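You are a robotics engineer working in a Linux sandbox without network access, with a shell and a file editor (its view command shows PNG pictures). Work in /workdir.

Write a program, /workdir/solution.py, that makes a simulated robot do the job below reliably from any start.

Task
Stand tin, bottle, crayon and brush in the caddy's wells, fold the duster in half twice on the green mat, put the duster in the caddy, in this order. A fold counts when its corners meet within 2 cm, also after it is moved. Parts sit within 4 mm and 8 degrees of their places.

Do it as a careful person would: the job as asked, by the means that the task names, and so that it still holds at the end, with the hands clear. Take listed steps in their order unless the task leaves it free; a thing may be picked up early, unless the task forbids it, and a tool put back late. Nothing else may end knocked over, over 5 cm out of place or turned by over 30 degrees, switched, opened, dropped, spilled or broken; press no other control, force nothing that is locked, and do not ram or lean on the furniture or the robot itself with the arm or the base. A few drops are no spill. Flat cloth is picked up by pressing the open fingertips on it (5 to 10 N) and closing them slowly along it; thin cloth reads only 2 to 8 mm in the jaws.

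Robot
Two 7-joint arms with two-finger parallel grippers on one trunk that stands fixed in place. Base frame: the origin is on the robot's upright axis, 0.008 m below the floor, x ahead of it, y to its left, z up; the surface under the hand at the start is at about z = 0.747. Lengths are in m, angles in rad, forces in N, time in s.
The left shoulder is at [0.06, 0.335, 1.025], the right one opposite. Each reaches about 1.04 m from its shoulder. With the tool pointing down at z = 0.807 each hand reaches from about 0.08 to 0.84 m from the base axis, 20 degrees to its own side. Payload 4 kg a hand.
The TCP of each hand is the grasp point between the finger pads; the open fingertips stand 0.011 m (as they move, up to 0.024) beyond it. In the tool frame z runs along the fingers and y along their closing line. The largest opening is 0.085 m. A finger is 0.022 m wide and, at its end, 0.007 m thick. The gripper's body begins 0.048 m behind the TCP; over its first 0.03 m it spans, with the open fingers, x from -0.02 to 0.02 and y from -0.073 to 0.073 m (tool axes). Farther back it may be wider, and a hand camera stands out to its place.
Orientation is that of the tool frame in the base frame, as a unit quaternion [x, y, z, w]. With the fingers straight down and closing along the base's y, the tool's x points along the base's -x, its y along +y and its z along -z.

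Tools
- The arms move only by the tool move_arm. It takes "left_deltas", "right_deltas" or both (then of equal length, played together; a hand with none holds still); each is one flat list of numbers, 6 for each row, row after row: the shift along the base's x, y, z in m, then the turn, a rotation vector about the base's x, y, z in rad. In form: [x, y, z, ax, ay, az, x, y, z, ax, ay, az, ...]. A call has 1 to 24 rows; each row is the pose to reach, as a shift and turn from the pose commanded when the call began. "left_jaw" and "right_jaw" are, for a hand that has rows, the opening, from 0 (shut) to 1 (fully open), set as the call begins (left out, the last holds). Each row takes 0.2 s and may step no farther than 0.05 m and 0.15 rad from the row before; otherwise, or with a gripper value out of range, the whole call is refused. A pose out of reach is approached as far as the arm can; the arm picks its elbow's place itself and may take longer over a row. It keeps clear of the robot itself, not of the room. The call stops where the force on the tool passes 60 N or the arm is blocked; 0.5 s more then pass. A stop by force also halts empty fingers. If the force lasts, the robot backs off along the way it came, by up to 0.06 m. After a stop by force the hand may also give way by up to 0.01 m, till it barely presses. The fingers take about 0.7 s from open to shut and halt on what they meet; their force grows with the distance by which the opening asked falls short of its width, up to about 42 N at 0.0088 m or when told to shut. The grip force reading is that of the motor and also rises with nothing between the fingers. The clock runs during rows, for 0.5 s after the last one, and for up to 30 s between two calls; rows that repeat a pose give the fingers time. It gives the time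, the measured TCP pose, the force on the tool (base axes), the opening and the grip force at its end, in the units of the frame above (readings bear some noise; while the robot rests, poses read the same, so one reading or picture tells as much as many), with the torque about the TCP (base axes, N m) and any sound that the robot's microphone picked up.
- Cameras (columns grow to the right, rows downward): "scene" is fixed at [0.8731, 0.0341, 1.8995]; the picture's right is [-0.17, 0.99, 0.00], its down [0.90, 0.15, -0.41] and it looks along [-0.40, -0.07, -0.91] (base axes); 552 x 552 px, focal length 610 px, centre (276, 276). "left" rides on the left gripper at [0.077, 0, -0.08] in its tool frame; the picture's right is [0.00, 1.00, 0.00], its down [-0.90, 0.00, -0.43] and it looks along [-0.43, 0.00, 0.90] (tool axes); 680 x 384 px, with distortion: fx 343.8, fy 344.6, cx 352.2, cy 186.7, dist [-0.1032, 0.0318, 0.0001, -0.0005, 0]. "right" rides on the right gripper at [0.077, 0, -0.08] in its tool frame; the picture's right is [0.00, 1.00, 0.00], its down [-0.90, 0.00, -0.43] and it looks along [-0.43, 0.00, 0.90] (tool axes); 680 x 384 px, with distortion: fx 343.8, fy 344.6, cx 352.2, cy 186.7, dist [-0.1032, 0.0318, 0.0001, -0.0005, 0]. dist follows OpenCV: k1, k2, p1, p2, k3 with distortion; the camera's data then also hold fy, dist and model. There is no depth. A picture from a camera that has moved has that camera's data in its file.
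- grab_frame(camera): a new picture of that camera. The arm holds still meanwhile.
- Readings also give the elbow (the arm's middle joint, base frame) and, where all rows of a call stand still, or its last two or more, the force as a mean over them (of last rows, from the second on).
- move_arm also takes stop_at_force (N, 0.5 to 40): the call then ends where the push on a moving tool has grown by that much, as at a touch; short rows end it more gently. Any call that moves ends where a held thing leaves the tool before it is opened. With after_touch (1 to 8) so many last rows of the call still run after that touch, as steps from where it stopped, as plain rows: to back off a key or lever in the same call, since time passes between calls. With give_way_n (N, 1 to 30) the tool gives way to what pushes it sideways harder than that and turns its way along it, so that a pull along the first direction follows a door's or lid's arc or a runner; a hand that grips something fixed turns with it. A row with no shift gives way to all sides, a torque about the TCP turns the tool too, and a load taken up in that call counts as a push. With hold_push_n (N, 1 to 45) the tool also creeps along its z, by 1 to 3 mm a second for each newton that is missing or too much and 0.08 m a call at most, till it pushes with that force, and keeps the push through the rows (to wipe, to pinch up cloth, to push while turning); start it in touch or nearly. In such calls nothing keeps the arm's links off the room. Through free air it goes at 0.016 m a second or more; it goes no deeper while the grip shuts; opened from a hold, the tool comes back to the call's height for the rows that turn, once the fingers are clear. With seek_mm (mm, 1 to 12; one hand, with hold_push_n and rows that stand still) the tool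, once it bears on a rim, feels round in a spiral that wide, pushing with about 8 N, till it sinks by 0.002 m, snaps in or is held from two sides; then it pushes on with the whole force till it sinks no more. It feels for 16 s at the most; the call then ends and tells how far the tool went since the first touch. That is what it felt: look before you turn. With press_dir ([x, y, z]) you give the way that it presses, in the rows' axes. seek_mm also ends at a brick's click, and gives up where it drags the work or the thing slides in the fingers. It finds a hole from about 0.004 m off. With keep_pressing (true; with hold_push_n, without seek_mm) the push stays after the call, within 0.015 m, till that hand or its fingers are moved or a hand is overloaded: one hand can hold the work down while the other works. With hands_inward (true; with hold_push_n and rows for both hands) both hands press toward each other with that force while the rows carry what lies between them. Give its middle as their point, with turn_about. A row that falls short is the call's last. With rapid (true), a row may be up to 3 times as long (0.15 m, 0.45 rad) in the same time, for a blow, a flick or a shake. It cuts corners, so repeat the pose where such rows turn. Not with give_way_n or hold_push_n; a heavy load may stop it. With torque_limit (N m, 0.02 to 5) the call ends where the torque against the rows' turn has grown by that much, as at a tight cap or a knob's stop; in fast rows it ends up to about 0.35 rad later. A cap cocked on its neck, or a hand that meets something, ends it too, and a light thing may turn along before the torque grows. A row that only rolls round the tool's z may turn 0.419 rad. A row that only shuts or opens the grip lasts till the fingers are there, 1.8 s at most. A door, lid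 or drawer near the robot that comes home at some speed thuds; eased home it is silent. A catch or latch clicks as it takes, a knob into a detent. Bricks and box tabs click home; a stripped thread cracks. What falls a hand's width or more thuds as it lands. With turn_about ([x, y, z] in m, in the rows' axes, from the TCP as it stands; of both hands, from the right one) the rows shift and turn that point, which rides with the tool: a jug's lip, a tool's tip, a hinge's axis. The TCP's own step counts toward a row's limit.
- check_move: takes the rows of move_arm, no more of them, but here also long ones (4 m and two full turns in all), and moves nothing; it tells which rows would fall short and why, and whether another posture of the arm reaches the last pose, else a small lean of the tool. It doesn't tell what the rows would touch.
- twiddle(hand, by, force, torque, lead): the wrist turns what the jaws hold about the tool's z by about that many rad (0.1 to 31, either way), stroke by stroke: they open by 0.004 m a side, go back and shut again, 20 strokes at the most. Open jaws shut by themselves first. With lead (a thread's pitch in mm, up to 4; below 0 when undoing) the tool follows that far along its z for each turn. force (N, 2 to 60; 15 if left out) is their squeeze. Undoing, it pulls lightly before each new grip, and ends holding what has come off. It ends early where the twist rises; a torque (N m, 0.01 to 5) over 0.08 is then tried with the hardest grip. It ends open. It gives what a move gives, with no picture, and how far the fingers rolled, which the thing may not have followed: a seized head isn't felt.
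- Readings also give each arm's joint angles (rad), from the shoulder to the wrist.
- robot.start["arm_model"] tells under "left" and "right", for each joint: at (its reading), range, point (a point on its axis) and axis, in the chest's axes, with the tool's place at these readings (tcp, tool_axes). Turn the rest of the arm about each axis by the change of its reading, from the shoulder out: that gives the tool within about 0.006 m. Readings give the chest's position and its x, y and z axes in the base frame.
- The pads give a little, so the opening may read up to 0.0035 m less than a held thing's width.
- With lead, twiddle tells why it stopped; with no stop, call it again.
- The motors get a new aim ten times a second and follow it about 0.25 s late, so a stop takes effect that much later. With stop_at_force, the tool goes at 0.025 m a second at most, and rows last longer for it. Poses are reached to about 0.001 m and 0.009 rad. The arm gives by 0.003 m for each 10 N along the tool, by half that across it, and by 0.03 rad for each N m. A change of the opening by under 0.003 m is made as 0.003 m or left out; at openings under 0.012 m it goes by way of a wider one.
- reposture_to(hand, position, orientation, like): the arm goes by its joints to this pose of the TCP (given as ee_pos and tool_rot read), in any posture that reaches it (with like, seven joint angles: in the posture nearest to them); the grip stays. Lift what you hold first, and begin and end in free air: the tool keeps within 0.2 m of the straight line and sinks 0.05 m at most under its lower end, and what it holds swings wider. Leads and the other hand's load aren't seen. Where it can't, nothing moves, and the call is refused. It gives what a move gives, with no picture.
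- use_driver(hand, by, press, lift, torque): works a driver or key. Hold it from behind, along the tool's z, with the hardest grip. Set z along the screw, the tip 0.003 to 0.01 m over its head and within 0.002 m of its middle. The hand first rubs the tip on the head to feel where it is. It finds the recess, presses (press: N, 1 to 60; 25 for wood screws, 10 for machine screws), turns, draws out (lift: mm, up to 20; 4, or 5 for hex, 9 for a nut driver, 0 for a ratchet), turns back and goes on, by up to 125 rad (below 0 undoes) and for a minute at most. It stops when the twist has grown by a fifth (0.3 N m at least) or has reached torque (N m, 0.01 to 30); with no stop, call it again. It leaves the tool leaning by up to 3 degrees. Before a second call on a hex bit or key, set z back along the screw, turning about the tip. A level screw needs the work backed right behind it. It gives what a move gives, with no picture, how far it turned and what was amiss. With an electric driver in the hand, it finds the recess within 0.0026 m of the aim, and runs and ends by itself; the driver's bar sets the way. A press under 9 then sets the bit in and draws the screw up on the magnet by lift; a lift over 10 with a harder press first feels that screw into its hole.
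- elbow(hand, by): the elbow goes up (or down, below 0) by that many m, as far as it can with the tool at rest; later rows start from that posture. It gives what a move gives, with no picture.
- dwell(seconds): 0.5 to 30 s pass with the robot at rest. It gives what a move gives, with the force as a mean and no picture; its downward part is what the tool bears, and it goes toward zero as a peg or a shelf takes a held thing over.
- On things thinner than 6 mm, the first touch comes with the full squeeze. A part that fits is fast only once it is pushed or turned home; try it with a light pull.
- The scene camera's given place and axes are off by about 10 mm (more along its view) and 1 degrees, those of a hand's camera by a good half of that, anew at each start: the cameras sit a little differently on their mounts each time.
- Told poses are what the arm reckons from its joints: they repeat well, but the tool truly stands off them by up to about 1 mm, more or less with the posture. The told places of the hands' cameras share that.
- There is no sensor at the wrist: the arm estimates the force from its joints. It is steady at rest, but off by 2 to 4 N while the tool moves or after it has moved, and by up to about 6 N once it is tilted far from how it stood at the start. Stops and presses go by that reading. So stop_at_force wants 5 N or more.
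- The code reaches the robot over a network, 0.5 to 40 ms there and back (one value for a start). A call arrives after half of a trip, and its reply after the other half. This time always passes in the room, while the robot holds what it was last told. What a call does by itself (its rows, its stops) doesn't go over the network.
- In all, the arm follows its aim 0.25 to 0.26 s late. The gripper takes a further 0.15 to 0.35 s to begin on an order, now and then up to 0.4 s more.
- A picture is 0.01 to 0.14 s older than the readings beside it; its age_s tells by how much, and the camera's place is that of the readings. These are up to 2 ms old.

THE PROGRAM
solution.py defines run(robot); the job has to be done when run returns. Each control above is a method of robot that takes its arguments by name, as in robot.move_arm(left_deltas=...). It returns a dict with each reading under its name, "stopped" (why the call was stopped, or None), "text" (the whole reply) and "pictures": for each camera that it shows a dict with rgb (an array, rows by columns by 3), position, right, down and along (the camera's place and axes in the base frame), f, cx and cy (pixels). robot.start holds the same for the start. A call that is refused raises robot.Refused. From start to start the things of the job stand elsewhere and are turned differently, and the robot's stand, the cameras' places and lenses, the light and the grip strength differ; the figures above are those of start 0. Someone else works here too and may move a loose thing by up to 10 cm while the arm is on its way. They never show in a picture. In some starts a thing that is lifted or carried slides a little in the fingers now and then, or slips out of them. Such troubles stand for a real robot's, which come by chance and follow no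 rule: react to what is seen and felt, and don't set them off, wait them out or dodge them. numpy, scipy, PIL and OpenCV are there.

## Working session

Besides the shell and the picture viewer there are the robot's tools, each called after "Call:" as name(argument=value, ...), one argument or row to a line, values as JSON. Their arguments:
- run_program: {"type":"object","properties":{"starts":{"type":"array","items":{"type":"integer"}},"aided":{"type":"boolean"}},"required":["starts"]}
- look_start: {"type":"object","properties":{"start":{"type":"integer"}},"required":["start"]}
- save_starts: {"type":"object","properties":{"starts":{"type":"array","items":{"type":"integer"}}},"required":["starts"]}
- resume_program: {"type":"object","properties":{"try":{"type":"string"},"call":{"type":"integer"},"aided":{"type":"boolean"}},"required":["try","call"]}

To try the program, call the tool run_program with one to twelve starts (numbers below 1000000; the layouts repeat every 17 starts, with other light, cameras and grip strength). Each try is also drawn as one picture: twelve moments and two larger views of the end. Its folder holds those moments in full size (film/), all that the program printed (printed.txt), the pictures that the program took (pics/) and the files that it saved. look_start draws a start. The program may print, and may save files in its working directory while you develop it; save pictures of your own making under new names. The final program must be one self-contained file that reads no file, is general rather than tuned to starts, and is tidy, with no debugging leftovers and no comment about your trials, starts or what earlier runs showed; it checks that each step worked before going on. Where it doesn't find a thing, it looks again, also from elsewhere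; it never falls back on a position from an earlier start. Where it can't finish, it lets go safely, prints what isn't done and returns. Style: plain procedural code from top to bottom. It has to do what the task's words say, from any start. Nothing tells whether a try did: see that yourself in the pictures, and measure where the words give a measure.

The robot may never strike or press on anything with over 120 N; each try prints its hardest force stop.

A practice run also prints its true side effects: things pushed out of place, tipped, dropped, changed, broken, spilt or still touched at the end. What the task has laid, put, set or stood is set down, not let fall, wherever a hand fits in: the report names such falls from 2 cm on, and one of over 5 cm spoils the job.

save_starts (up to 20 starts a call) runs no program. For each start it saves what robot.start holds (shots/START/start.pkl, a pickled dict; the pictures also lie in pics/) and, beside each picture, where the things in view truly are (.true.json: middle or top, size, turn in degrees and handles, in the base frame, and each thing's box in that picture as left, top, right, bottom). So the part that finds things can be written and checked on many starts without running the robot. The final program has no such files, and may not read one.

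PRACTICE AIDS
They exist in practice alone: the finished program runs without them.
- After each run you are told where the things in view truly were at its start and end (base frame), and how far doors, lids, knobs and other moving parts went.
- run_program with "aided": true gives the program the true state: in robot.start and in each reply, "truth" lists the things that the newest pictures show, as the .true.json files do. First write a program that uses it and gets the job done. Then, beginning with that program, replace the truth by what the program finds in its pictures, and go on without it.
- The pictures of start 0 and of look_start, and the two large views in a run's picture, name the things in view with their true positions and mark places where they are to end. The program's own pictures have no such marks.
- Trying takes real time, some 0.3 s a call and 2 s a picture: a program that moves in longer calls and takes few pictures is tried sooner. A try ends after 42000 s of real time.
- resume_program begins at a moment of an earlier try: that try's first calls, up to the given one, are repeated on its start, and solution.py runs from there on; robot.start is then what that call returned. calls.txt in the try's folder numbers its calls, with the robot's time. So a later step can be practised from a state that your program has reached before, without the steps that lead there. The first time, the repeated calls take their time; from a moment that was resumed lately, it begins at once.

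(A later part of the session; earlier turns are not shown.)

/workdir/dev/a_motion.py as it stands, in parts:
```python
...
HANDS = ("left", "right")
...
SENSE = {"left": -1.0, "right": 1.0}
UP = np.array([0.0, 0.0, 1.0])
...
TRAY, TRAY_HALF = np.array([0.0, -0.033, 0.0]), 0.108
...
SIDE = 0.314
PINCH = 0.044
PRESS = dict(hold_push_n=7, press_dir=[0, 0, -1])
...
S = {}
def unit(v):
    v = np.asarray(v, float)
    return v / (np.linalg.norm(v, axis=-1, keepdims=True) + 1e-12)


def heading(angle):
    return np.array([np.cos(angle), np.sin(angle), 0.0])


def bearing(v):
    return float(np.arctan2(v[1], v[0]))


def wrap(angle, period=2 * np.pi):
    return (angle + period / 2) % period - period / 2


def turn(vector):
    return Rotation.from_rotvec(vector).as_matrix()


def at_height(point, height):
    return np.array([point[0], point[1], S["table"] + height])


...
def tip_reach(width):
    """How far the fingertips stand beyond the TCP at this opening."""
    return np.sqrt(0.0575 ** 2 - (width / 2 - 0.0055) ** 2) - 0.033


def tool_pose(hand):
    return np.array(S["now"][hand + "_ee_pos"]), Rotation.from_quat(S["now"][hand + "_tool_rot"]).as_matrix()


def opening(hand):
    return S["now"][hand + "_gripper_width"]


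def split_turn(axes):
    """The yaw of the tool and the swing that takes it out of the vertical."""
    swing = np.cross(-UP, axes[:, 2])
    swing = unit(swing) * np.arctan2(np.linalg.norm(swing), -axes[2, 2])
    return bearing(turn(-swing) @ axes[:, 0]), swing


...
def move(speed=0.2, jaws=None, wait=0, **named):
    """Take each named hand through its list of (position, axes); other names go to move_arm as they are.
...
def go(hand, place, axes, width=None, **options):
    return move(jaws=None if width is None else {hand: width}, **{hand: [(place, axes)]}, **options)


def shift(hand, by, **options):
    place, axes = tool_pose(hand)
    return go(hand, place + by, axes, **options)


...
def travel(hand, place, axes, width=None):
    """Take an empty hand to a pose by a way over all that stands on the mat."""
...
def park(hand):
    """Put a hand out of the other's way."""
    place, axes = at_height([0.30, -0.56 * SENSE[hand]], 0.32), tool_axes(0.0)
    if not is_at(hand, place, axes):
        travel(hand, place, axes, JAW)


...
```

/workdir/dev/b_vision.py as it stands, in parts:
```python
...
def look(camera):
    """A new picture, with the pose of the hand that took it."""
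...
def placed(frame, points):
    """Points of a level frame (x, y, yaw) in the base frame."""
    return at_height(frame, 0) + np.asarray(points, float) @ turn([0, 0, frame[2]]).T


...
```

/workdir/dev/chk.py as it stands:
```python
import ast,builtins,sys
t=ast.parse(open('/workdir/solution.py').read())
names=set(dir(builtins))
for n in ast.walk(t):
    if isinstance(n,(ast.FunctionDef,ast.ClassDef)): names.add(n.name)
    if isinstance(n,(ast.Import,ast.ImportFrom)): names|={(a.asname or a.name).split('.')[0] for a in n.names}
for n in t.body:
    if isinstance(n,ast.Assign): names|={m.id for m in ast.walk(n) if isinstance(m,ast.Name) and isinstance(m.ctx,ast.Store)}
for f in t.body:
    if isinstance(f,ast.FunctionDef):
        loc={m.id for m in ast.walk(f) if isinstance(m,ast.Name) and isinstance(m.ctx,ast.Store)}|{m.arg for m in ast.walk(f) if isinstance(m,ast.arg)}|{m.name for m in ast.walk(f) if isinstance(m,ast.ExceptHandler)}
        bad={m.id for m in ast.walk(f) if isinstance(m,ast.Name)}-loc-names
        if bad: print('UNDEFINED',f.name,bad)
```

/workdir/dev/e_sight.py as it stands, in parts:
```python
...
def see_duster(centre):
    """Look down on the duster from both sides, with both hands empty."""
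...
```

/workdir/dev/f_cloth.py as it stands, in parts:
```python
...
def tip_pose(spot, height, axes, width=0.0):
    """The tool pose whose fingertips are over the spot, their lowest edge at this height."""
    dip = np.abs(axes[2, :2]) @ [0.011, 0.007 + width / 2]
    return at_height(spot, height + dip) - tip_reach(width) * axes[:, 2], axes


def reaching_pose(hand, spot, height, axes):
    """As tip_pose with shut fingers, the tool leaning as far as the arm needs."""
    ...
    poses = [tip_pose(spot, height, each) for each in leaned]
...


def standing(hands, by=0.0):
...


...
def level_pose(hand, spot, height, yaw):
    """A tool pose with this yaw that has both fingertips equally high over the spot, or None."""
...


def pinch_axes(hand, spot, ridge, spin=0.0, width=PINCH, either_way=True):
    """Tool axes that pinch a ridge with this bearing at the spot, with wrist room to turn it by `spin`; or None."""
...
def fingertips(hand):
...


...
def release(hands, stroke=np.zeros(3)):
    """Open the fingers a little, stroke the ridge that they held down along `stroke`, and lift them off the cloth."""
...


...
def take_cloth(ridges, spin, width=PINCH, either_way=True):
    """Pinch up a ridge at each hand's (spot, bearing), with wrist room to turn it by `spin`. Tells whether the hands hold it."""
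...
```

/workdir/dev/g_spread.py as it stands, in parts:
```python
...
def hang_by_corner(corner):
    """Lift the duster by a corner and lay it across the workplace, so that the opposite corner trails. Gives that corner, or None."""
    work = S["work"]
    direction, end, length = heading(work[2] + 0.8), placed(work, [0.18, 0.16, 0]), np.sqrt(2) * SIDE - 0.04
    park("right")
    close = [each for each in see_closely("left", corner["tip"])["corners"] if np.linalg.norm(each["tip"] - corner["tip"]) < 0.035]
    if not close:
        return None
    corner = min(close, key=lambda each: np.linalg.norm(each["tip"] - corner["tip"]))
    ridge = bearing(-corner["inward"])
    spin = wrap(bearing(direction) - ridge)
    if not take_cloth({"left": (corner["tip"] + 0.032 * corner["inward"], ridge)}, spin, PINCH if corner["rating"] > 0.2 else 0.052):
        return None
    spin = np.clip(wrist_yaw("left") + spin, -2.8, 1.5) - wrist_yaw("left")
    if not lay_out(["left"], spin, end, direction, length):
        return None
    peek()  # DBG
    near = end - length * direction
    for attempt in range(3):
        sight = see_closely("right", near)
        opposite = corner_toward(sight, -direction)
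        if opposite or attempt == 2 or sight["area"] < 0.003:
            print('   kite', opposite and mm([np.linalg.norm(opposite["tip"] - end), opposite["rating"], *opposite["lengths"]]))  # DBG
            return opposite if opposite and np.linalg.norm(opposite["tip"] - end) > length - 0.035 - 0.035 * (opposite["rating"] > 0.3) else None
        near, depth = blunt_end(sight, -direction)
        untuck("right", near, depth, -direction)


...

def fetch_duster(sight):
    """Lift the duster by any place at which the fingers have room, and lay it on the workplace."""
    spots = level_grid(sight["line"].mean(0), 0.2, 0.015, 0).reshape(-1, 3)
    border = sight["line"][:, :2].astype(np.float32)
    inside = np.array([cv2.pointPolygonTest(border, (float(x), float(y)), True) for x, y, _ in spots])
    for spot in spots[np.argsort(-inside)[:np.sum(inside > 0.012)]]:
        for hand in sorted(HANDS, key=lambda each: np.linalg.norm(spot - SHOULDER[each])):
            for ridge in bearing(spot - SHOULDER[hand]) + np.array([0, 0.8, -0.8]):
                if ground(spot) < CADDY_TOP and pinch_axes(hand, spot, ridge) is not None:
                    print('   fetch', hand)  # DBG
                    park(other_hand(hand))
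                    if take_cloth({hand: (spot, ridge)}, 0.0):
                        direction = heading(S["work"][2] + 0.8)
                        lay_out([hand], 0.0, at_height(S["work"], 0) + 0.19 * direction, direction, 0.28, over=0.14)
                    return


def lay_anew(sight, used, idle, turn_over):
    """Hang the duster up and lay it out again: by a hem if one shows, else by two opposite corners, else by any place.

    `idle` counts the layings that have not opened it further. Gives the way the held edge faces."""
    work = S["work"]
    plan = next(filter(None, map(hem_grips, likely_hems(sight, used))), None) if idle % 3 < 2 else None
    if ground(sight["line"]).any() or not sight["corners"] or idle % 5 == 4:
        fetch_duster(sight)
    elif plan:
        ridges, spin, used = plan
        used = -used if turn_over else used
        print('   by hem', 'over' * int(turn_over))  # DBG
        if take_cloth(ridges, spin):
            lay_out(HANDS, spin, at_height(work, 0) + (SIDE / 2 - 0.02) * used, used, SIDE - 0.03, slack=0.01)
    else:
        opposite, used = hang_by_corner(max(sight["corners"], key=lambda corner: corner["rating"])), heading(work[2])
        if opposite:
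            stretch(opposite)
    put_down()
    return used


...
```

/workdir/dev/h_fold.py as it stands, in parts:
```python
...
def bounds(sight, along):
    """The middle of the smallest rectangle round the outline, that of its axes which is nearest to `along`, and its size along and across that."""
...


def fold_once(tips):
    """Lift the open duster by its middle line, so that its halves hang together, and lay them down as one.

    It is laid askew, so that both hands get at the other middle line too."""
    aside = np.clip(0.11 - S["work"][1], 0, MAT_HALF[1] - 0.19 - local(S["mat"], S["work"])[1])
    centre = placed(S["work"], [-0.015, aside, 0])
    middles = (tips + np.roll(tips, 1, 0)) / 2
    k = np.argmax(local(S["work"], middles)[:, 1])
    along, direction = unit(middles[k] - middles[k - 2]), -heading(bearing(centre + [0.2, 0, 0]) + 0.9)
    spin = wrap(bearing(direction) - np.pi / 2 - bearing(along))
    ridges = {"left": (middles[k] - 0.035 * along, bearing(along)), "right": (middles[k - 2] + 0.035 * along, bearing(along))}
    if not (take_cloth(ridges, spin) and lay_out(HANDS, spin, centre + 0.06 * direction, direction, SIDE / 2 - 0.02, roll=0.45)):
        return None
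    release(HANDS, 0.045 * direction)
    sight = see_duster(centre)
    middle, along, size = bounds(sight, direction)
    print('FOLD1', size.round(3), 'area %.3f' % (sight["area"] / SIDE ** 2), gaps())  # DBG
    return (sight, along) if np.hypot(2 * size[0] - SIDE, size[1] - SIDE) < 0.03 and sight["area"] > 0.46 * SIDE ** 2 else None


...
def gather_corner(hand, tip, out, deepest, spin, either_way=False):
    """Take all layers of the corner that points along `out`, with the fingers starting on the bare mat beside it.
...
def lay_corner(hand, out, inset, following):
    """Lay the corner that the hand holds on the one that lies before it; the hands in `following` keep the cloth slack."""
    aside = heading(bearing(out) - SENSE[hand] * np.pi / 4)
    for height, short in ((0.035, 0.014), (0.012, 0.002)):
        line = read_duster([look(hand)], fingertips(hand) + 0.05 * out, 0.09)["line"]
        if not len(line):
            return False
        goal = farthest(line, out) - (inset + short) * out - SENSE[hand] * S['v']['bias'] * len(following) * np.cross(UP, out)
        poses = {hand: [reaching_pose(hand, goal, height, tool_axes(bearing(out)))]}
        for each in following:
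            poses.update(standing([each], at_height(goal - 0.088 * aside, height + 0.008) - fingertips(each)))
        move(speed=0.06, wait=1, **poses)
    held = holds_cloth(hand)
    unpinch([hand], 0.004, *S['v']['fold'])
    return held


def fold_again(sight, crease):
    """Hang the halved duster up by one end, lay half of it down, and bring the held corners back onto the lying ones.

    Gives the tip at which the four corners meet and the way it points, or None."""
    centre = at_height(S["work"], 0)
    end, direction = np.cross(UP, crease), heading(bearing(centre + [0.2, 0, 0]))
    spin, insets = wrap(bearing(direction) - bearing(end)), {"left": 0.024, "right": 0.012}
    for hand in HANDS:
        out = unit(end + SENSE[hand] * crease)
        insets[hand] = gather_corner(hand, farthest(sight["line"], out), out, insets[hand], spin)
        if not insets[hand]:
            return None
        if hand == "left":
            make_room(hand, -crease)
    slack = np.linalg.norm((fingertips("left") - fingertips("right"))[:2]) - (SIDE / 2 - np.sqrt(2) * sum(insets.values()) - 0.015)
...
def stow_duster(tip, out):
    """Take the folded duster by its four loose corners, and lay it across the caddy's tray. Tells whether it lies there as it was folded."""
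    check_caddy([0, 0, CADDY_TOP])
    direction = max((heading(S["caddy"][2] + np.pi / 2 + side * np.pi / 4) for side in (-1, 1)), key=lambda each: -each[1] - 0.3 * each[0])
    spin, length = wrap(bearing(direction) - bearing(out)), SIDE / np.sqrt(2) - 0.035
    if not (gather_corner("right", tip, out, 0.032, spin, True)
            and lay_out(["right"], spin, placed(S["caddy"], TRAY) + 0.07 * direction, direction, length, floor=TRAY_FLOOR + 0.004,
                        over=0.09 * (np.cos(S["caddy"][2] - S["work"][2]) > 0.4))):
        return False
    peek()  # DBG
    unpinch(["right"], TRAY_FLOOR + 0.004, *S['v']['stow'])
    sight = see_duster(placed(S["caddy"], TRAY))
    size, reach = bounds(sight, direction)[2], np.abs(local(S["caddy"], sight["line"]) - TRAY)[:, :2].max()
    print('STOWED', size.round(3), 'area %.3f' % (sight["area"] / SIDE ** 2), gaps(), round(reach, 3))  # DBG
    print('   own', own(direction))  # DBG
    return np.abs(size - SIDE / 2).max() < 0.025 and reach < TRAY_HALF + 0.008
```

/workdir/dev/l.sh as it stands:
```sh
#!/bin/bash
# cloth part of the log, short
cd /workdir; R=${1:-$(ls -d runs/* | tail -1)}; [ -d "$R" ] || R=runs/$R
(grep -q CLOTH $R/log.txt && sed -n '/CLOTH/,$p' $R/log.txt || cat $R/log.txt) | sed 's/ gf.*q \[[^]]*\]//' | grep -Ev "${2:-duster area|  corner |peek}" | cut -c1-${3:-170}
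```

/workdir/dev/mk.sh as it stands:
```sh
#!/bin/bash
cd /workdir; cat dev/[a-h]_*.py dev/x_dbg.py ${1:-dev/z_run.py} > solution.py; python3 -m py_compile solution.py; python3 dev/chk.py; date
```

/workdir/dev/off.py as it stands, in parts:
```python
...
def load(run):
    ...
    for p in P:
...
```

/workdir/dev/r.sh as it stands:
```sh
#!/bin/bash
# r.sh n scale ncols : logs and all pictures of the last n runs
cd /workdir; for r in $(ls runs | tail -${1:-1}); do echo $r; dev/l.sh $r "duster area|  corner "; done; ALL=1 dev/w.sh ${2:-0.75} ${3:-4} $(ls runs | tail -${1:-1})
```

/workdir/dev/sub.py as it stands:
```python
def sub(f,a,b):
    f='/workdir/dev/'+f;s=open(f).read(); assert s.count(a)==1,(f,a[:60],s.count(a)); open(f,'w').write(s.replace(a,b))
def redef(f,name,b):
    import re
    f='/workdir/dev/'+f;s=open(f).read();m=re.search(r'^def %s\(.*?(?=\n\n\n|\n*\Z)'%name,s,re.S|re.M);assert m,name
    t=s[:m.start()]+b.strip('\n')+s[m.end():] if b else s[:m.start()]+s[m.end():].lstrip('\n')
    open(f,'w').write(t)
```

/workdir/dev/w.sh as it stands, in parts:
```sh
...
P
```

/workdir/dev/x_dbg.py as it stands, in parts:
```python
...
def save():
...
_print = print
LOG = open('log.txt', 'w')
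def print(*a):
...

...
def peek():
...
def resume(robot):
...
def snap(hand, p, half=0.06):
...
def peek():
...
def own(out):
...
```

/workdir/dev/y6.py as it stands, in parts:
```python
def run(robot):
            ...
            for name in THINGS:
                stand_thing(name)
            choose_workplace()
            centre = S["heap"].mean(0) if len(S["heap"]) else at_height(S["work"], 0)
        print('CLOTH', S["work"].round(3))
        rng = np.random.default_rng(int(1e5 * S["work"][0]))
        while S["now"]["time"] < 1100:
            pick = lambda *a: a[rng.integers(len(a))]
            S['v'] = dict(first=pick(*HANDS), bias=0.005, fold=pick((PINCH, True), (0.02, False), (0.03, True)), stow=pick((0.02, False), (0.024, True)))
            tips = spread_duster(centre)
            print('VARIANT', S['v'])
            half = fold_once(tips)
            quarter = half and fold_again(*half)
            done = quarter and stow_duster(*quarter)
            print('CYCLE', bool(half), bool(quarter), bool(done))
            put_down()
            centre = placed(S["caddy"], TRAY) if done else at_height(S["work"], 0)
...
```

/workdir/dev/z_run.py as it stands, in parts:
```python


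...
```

```bash
cd /workdir; cat > dev/y7.py <<'P'


def trial(hand, edge, out, roll, force, width, still):
    spot = edge - (width / 2 - 0.004) * out
    axes = pinch_axes(hand, spot, bearing(out) + np.pi / 2)
    if axes is None: return
    axes = turn(roll * np.cross(UP, out)) @ axes
    travel(hand, *reaching_pose(hand, spot, 0.11, axes), width)
    for height, speed in ((0.03, 0.15), (0.0035, 0.05)):
        go(hand, *tip_pose(spot, height, axes, width), width, speed=speed)
    place = tool_pose(hand)[0]; log = []
    for step in [width] + list(np.arange(width - 0.005, 0.012, -0.005)) * still + [0.0]:
        go(hand, np.r_[place[:2], tool_pose(hand)[0][2]] - still * (width - step) / 2 * out, axes, step, wait=5 if step in (width, 0.0) else 1, **dict(PRESS, hold_push_n=force))
        log.append((round(S['now'][hand + '_ft_force'][2]), round(1000 * float(tool_pose(hand)[0][2] - tip_reach(opening(hand)) - S['table']), 1), round(float(np.array(S['now'][hand + '_wrist_torque']) @ np.cross(UP, out)), 2)))
    shift(hand, 0.04 * UP - 0.02 * out, speed=0.08, wait=1)
    snap(hand, fingertips(hand), 0.06); print(roll, force, width, still, '->', opening(hand), log[0], log[-1])
    shift(hand, -0.033 * UP + 0.03 * out, speed=0.08); release([hand], 0.02 * out)
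def run(robot):
    resume(robot)
    try:
        centre = at_height(S["work"], 0)
        sight = see_duster(centre)
        middle, crease, size = bounds(sight, -heading(bearing(centre + [0.2, 0, 0]) + 0.9))
        end = np.cross(UP, crease)
        T = TRIALS[int(S['work'][0] < 0.545)]
        for k, s in enumerate((-1, 1)):
            park('right'); line = sight['line']; line = line[np.abs((line - middle) @ crease + 0.02) < 0.012]
            trial('left', line[np.argmax(line @ (s * end))], s * end, *T[k])
        for s, a in zip((0.11, 0.035, -0.04, -0.115), T[2:]):
            sight = see_duster(centre); park('right')
            line = sight['line']; edge = line[np.argmin(np.abs((line - middle) @ end - s) + ((line - middle) @ crease > -0.02))]
            trial('left', edge, -crease, *a)
    except RuntimeError as e:
        print('FAILED', e); _print('FAILED', e)
    finally:
        save()
def sketch(*a): pass
TRIALS = [[(0.05, 12, 0.036, 0), (0.09, 12, 0.036, 0), (0.05, 12, 0.036, 1), (0.09, 12, 0.036, 1), (0.09, 20, 0.026, 0), (0.04, 20, 0.026, 0)]] * 2
P
dev/mk.sh dev/y7.py
```

```text
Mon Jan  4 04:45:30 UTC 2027
```

Call:
resume_program(
  try="034_start2",
  call=212,
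)

```text
start 2: the program ran to its end; ended at 525 s after 82 calls; force stops 0; side effects: none; picture: runs/050_start2/film.png
truly, at the start (base frame, m): caddy middle [0.625, -0.274, 0.75], turned -80.0 degrees; wax tin middle [0.49, -0.112, 0.752], turned 163.0 degrees; oil bottle middle [0.617, -0.022, 0.777], turned 168.0 degrees; filler crayon middle [0.589, -0.128, 0.77], turned 173.0 degrees; buffing brush middle [0.561, 0.058, 0.754], turned 101.0 degrees; duster middle [0.52, 0.252, 0.756], its own corners [[0.632, 0.278, 0.738], [0.528, 0.262, 0.738], [0.391, 0.161, 0.738], [0.537, 0.309, 0.74]], 26% lying open; green mat top [0.706, 0.01, 0.737], turned 99.0 degrees; caddy top [0.592, -0.279, 0.742], turned 100.0 degrees; drawer pull middle [0.526, -0.569, 0.758], turned -81.0 degrees; short divider middle [0.719, -0.509, 0.753], turned -81.0 degrees
truly, at the end (base frame, m): caddy middle [0.625, -0.274, 0.75], turned -80.0 degrees; wax tin middle [0.725, -0.176, 0.764], turned 146.0 degrees; oil bottle middle [0.735, -0.236, 0.789], turned -166.0 degrees; filler crayon middle [0.744, -0.289, 0.782], turned 51.0 degrees; buffing brush middle [0.753, -0.344, 0.766], turned 10.0 degrees; duster middle [0.57, 0.12, 0.74], its own corners [[0.498, 0.268, 0.746], [0.484, 0.269, 0.738], [0.732, 0.074, 0.738], [0.727, 0.083, 0.745]], 49% lying open; green mat top [0.706, 0.01, 0.737], turned 99.0 degrees; caddy top [0.593, -0.28, 0.742], turned 100.0 degrees; scrap tray middle [0.419, 0.462, 0.748], turned -81.0 degrees
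```

```bash
cd /workdir; dev/r.sh 1 0.7 6
```

```text
050_start2
  3 0.05 12 0.036 0 -> 0.0024 (13, 1.0, -0.41) (12, 1.1, -0.14)
  5   !short [0.671 0.024 0.802] 438.9 left [0.6679, 0.0251, 0.7934] F [1.5, -1.3, 0.7] w 0.0024 
  6 0.05 12 0.036 1 -> 0.0024 (12, 0.5, -0.1) (13, 1.2, -0.02)
  8   !stop 466.6 left [0.6246, 0.0904, 0.7622] F [0.7, 0.0, 2.7] w 0.0159 ['stopped in row 2 (left hand): the held thing left the tool; the commanded pose is now the mea
  8   !short [0.615 0.07  0.802] 469.6 left [0.6122, 0.0701, 0.7949] F [1.1, -0.4, 0.4] w 0.0021 
  9 0.09 12 0.036 1 -> 0.0021 (12, 1.1, -0.3) (10, 1.2, 0.25)
 11   !short [0.562 0.125 0.802] 494.5 left [0.5572, 0.1242, 0.7899] F [0.6, -0.8, 0.8] w 0.0015 
 12 0.09 20 0.026 0 -> 0.0015 (21, -0.0, -0.18) (20, 1.1, 0.21)
 14   !short [0.514 0.193 0.802] 519.6 left [0.5124, 0.1933, 0.793] F [1.8, -1.1, 2.1] w 0.0015 
 15 0.04 20 0.026 0 -> 0.0015 (21, 0.5, 0.24) (20, 1.0, 0.12)
```

View /workdir/dev/t.png

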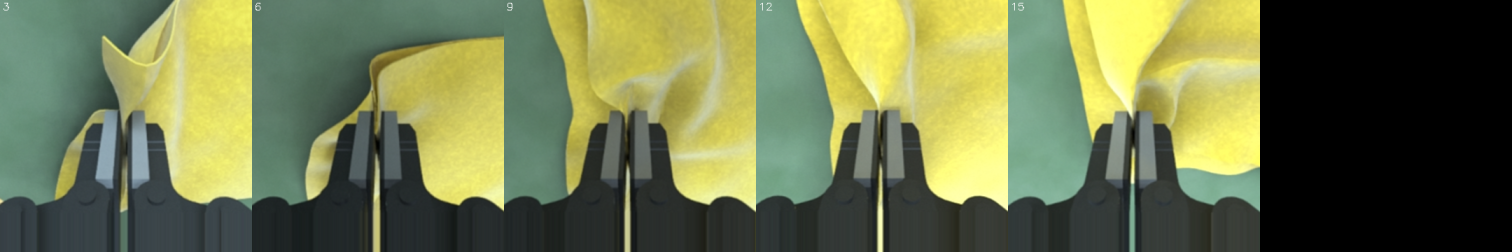

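```bash
cd /workdir; cat > dev/f1.py <<'P'
import pickle,numpy as np,glob,re,sys
for R in sorted(glob.glob('/workdir/runs/*')):
    if int(R.split('/')[-1][:3])<int(sys.argv[1]): continue
    try: L=[l for l in open(R+'/log.txt') if 'FOLD1' in l]
    except: continue
    if not L: continue
    P=pickle.load(open(R+'/pics.pkl','rb'))
    oc=lambda p:np.array([t for t in p['truth'] if t['name']=='duster'][0]['own_corners'])-[0,0,p['S']['table']]
    for l in L:
        n=int(l.split()[0])
        try: a,b=oc(P[n-3]),oc(P[n-1])
        except: continue
        w=P[n-1]['S']['work']; h=lambda t:np.array([np.cos(t),np.sin(t),0])
        pairs=min((((0,1),(3,2)),((1,2),(0,3))),key=lambda q:sum(np.linalg.norm(b[i]-b[j]) for i,j in q))
        pairs=sorted([sorted(q,key=lambda i:a[i]@h(w[2])) for q in pairs],key=lambda q:-a[list(q)].mean(0)@h(w[2]+1.57))  # left first; near(bottom), far(top)
        def fr(c):
            e=c[pairs[0]].mean(0)-c[pairs[1]].mean(0);e[2]=0;e/=np.linalg.norm(e);return np.array([e,np.cross(e,[0,0,1]),[0,0,1]]).T
        m=lambda v:np.round(1000*v).astype(int).tolist()
        print(R[14:],n,'flat shear',[m((a[t]-a[u])@fr(a))[0] for u,t in pairs],'top-bottom (left,out,z)',[m((b[t]-b[u])@fr(b)) for u,t in pairs],re.search(r'\[[^]]*\]',l).group())
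P
python3 dev/f1.py 20
```

```text
027_start0 11 flat shear [-14, -16] top-bottom (left,out,z) [[-12, 8, 2], [-14, -13, -4]] [0.163 0.327]
031_start14 62 flat shear [7, 3] top-bottom (left,out,z) [[3, 5, 3], [5, 9, 4]] [0.16  0.321]
031_start15 82 flat shear [-14, -16] top-bottom (left,out,z) [[-5, -9, 8], [-3, 5, 4]] [0.16 0.32]
031_start2 51 flat shear [5, 3] top-bottom (left,out,z) [[3, -1, 1], [3, 2, 0]] [0.161 0.318]
031_start4 51 flat shear [-5, -9] top-bottom (left,out,z) [[-3, 2, 0], [-11, 2, 2]] [0.162 0.325]
034_start2 5 flat shear [-7, -8] top-bottom (left,out,z) [[-6, -1, -1], [-1, 0, 0]] [0.157 0.318]
035_start4 5 flat shear [-7, -11] top-bottom (left,out,z) [[-4, 7, 0], [-10, 2, 1]] [0.161 0.324]
038_start2 4 flat shear [5, 3] top-bottom (left,out,z) [[10, 8, 0], [8, 7, -2]] [0.155 0.323]
039_start2 4 flat shear [5, 3] top-bottom (left,out,z) [[11, 10, 0], [7, 6, -3]] [0.153 0.322]
044_start2 4 flat shear [5, 3] top-bottom (left,out,z) [[4, 1, 1], [2, 2, 0]] [0.158 0.318]
045_start2 4 flat shear [5, 3] top-bottom (left,out,z) [[5, -1, 1], [5, 3, 0]] [0.158 0.32 ]
046_start2 4 flat shear [5, 3] top-bottom (left,out,z) [[10, -3, 1], [9, 5, -2]] [0.158 0.325]
047_start4 4 flat shear [-5, -9] top-bottom (left,out,z) [[-3, 4, 0], [-9, 3, 2]] [0.162 0.323]
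048_start14 4 flat shear [7, 3] top-bottom (left,out,z) [[3, 2, 4], [4, 2, 4]] [0.159 0.32 ]
049_start12 18 flat shear [7, 8] top-bottom (left,out,z) [[12, 14, 0], [7, 4, 0]] [0.16  0.322]
```

```bash
cd /workdir; cat > /tmp/e.py <<'P'
import sys; sys.path.insert(0,'/workdir/dev')
from sub import *
redef('f_cloth.py','unpinch','''
def unpinch(hands, floor=0.0, mode='P44', out=None):
    """Press the pinched cloth down and open the fingers along it, which draws the pinched ridge flat."""
    press, width = mode[0] == 'P', PINCH if mode == 'P44' else 0.022
    poses = {hand: level_pose(hand, fingertips(hand), floor + 0.004 - 0.003 * (not press), split_turn(tool_pose(hand)[1])[0]) for hand in hands}
    if all(poses.values()) and move(speed=0.05, **{hand: [pose] for hand, pose in poses.items()}):
        if press:
            move(wait=3, **PRESS, **standing(hands))
        move(wait=4, jaws=dict.fromkeys(hands, width), **(PRESS if press else {}), **standing(hands))
        move(speed=0.1, **standing(hands, 0.04 * UP))
        if mode == 'T':
            move(wait=3, jaws=dict.fromkeys(hands, 0.004), **standing(hands, -0.012 * out))
            move(speed=0.05, **standing(hands, -0.03 * UP))
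            move(speed=0.04, **standing(hands, 0.02 * out - 0.008 * UP))
            move(wait=3, **PRESS, **standing(hands))
            move(speed=0.1, **standing(hands, 0.04 * UP))
            move(wait=1, jaws=dict.fromkeys(hands, 0.044), **standing(hands))
    else:
        release(hands)
''')
sub('h_fold.py',"*S['v']['fold'])","S['v']['fold'] if hand == 'left' else 'P44', out)")
sub('h_fold.py',"*S['v']['stow'])","S['v']['stow'], direction)")
sub('h_fold.py','{"left": 0.024, "right": 0.012}','''{"left": S['v']['inset'], "right": 0.012}''')
sub('h_fold.py','''    if not (gather_corner("right", tip, out, 0.032, spin, True)
''','''    if S['v']['square']:
        if not gather_corner("right", tip, out, S['v']['deep'], spin, True):
            return False
        unpinch(["right"], 0.003, S['v']['square'], out)
        look('right'); print('SQUARED', own(out))
    if not (gather_corner("right", tip, out, S['v']['deep'], spin, True)
''')
sub('h_fold.py','''    peek()  # DBG
    unpinch(["right"], TRAY''','''    look('right'); print('HELD', opening('right'), own(direction))  # DBG
    unpinch(["right"], TRAY''')
sub('h_fold.py','''    along, direction = unit(middles[k] - middles[k - 2]), -heading(bearing(centre + [0.2, 0, 0]) + 0.9)
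''','''    line = middles[k] - middles[k - 2]
    along, direction = unit(line + np.cross(UP, middles[k - 1] - middles[k - 3])), -heading(bearing(centre + [0.2, 0, 0]) + 0.9)
''')
sub('h_fold.py','''    ridges = {"left": (middles[k] - 0.035 * along, bearing(along)), "right": (middles[k - 2] + 0.035 * along, bearing(along))}
''','''    ridges = {hand: (tips.mean(0) - SENSE[hand] * (line @ along / 2 - 0.035) * along, bearing(along)) for hand in HANDS}
''')
sub('g_spread.py','''    direction, end, length = heading(work[2] + 0.8), placed(work, [0.18, 0.16, 0]), np.sqrt(2) * SIDE - 0.04
''','''    direction, end = heading(work[2] + 0.8), placed(work, [0.18, 0.16, 0])
''')
sub('g_spread.py','''    ridge = bearing(-corner["inward"])
    spin = wrap(bearing(direction) - ridge)
    if not take_cloth({"left": (corner["tip"] + 0.032 * corner["inward"], ridge)}''','''    ridge, inset = bearing(-corner["inward"]), 0.02 if corner["rating"] > 0.15 else 0.032
    spin, length = wrap(bearing(direction) - ridge), np.sqrt(2) * SIDE - inset - 0.008
    if not take_cloth({"left": (corner["tip"] + inset * corner["inward"], ridge)}''')
sub('g_spread.py','''        opposite, used = hang_by_corner(max(sight["corners"], key=lambda corner: corner["rating"])), heading(work[2])
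''','''        opposite = hang_by_corner(max(sight["corners"], key=lambda corner: np.sqrt(corner["rating"]) - corner["tip"] @ used))
        used = heading(work[2] + (0.0 if opposite else 0.8))
''')
sub('g_spread.py','''        fetch_duster(sight)
''','''        fetch_duster(sight)
        used = heading(work[2] + 0.8)
''')
sub('y6.py','''fold=pick((PINCH, True), (0.02, False), (0.03, True)), stow=pick((0.02, False), (0.024, True)))''',
 '''fold=pick('P44', 'P22', 'N', 'T'), stow=pick('P44', 'P22', 'N', 'T'), inset=pick(0.014, 0.022), deep=pick(0.016, 0.028), square=pick('', '', 'P22', 'N', 'T'))''')
sub('y6.py','< 1100','< 1500')
sub('y6.py','''    except RuntimeError as e:''','''    except Exception as e:
        import traceback; traceback.print_exc(file=LOG)''')
P
python3 /tmp/e.py; dev/mk.sh dev/y6.py; free -g | head -2
```

```text
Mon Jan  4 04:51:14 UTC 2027
               total        used        free      shared  buff/cache   available
Mem:               3           0           3           0           0           3
```

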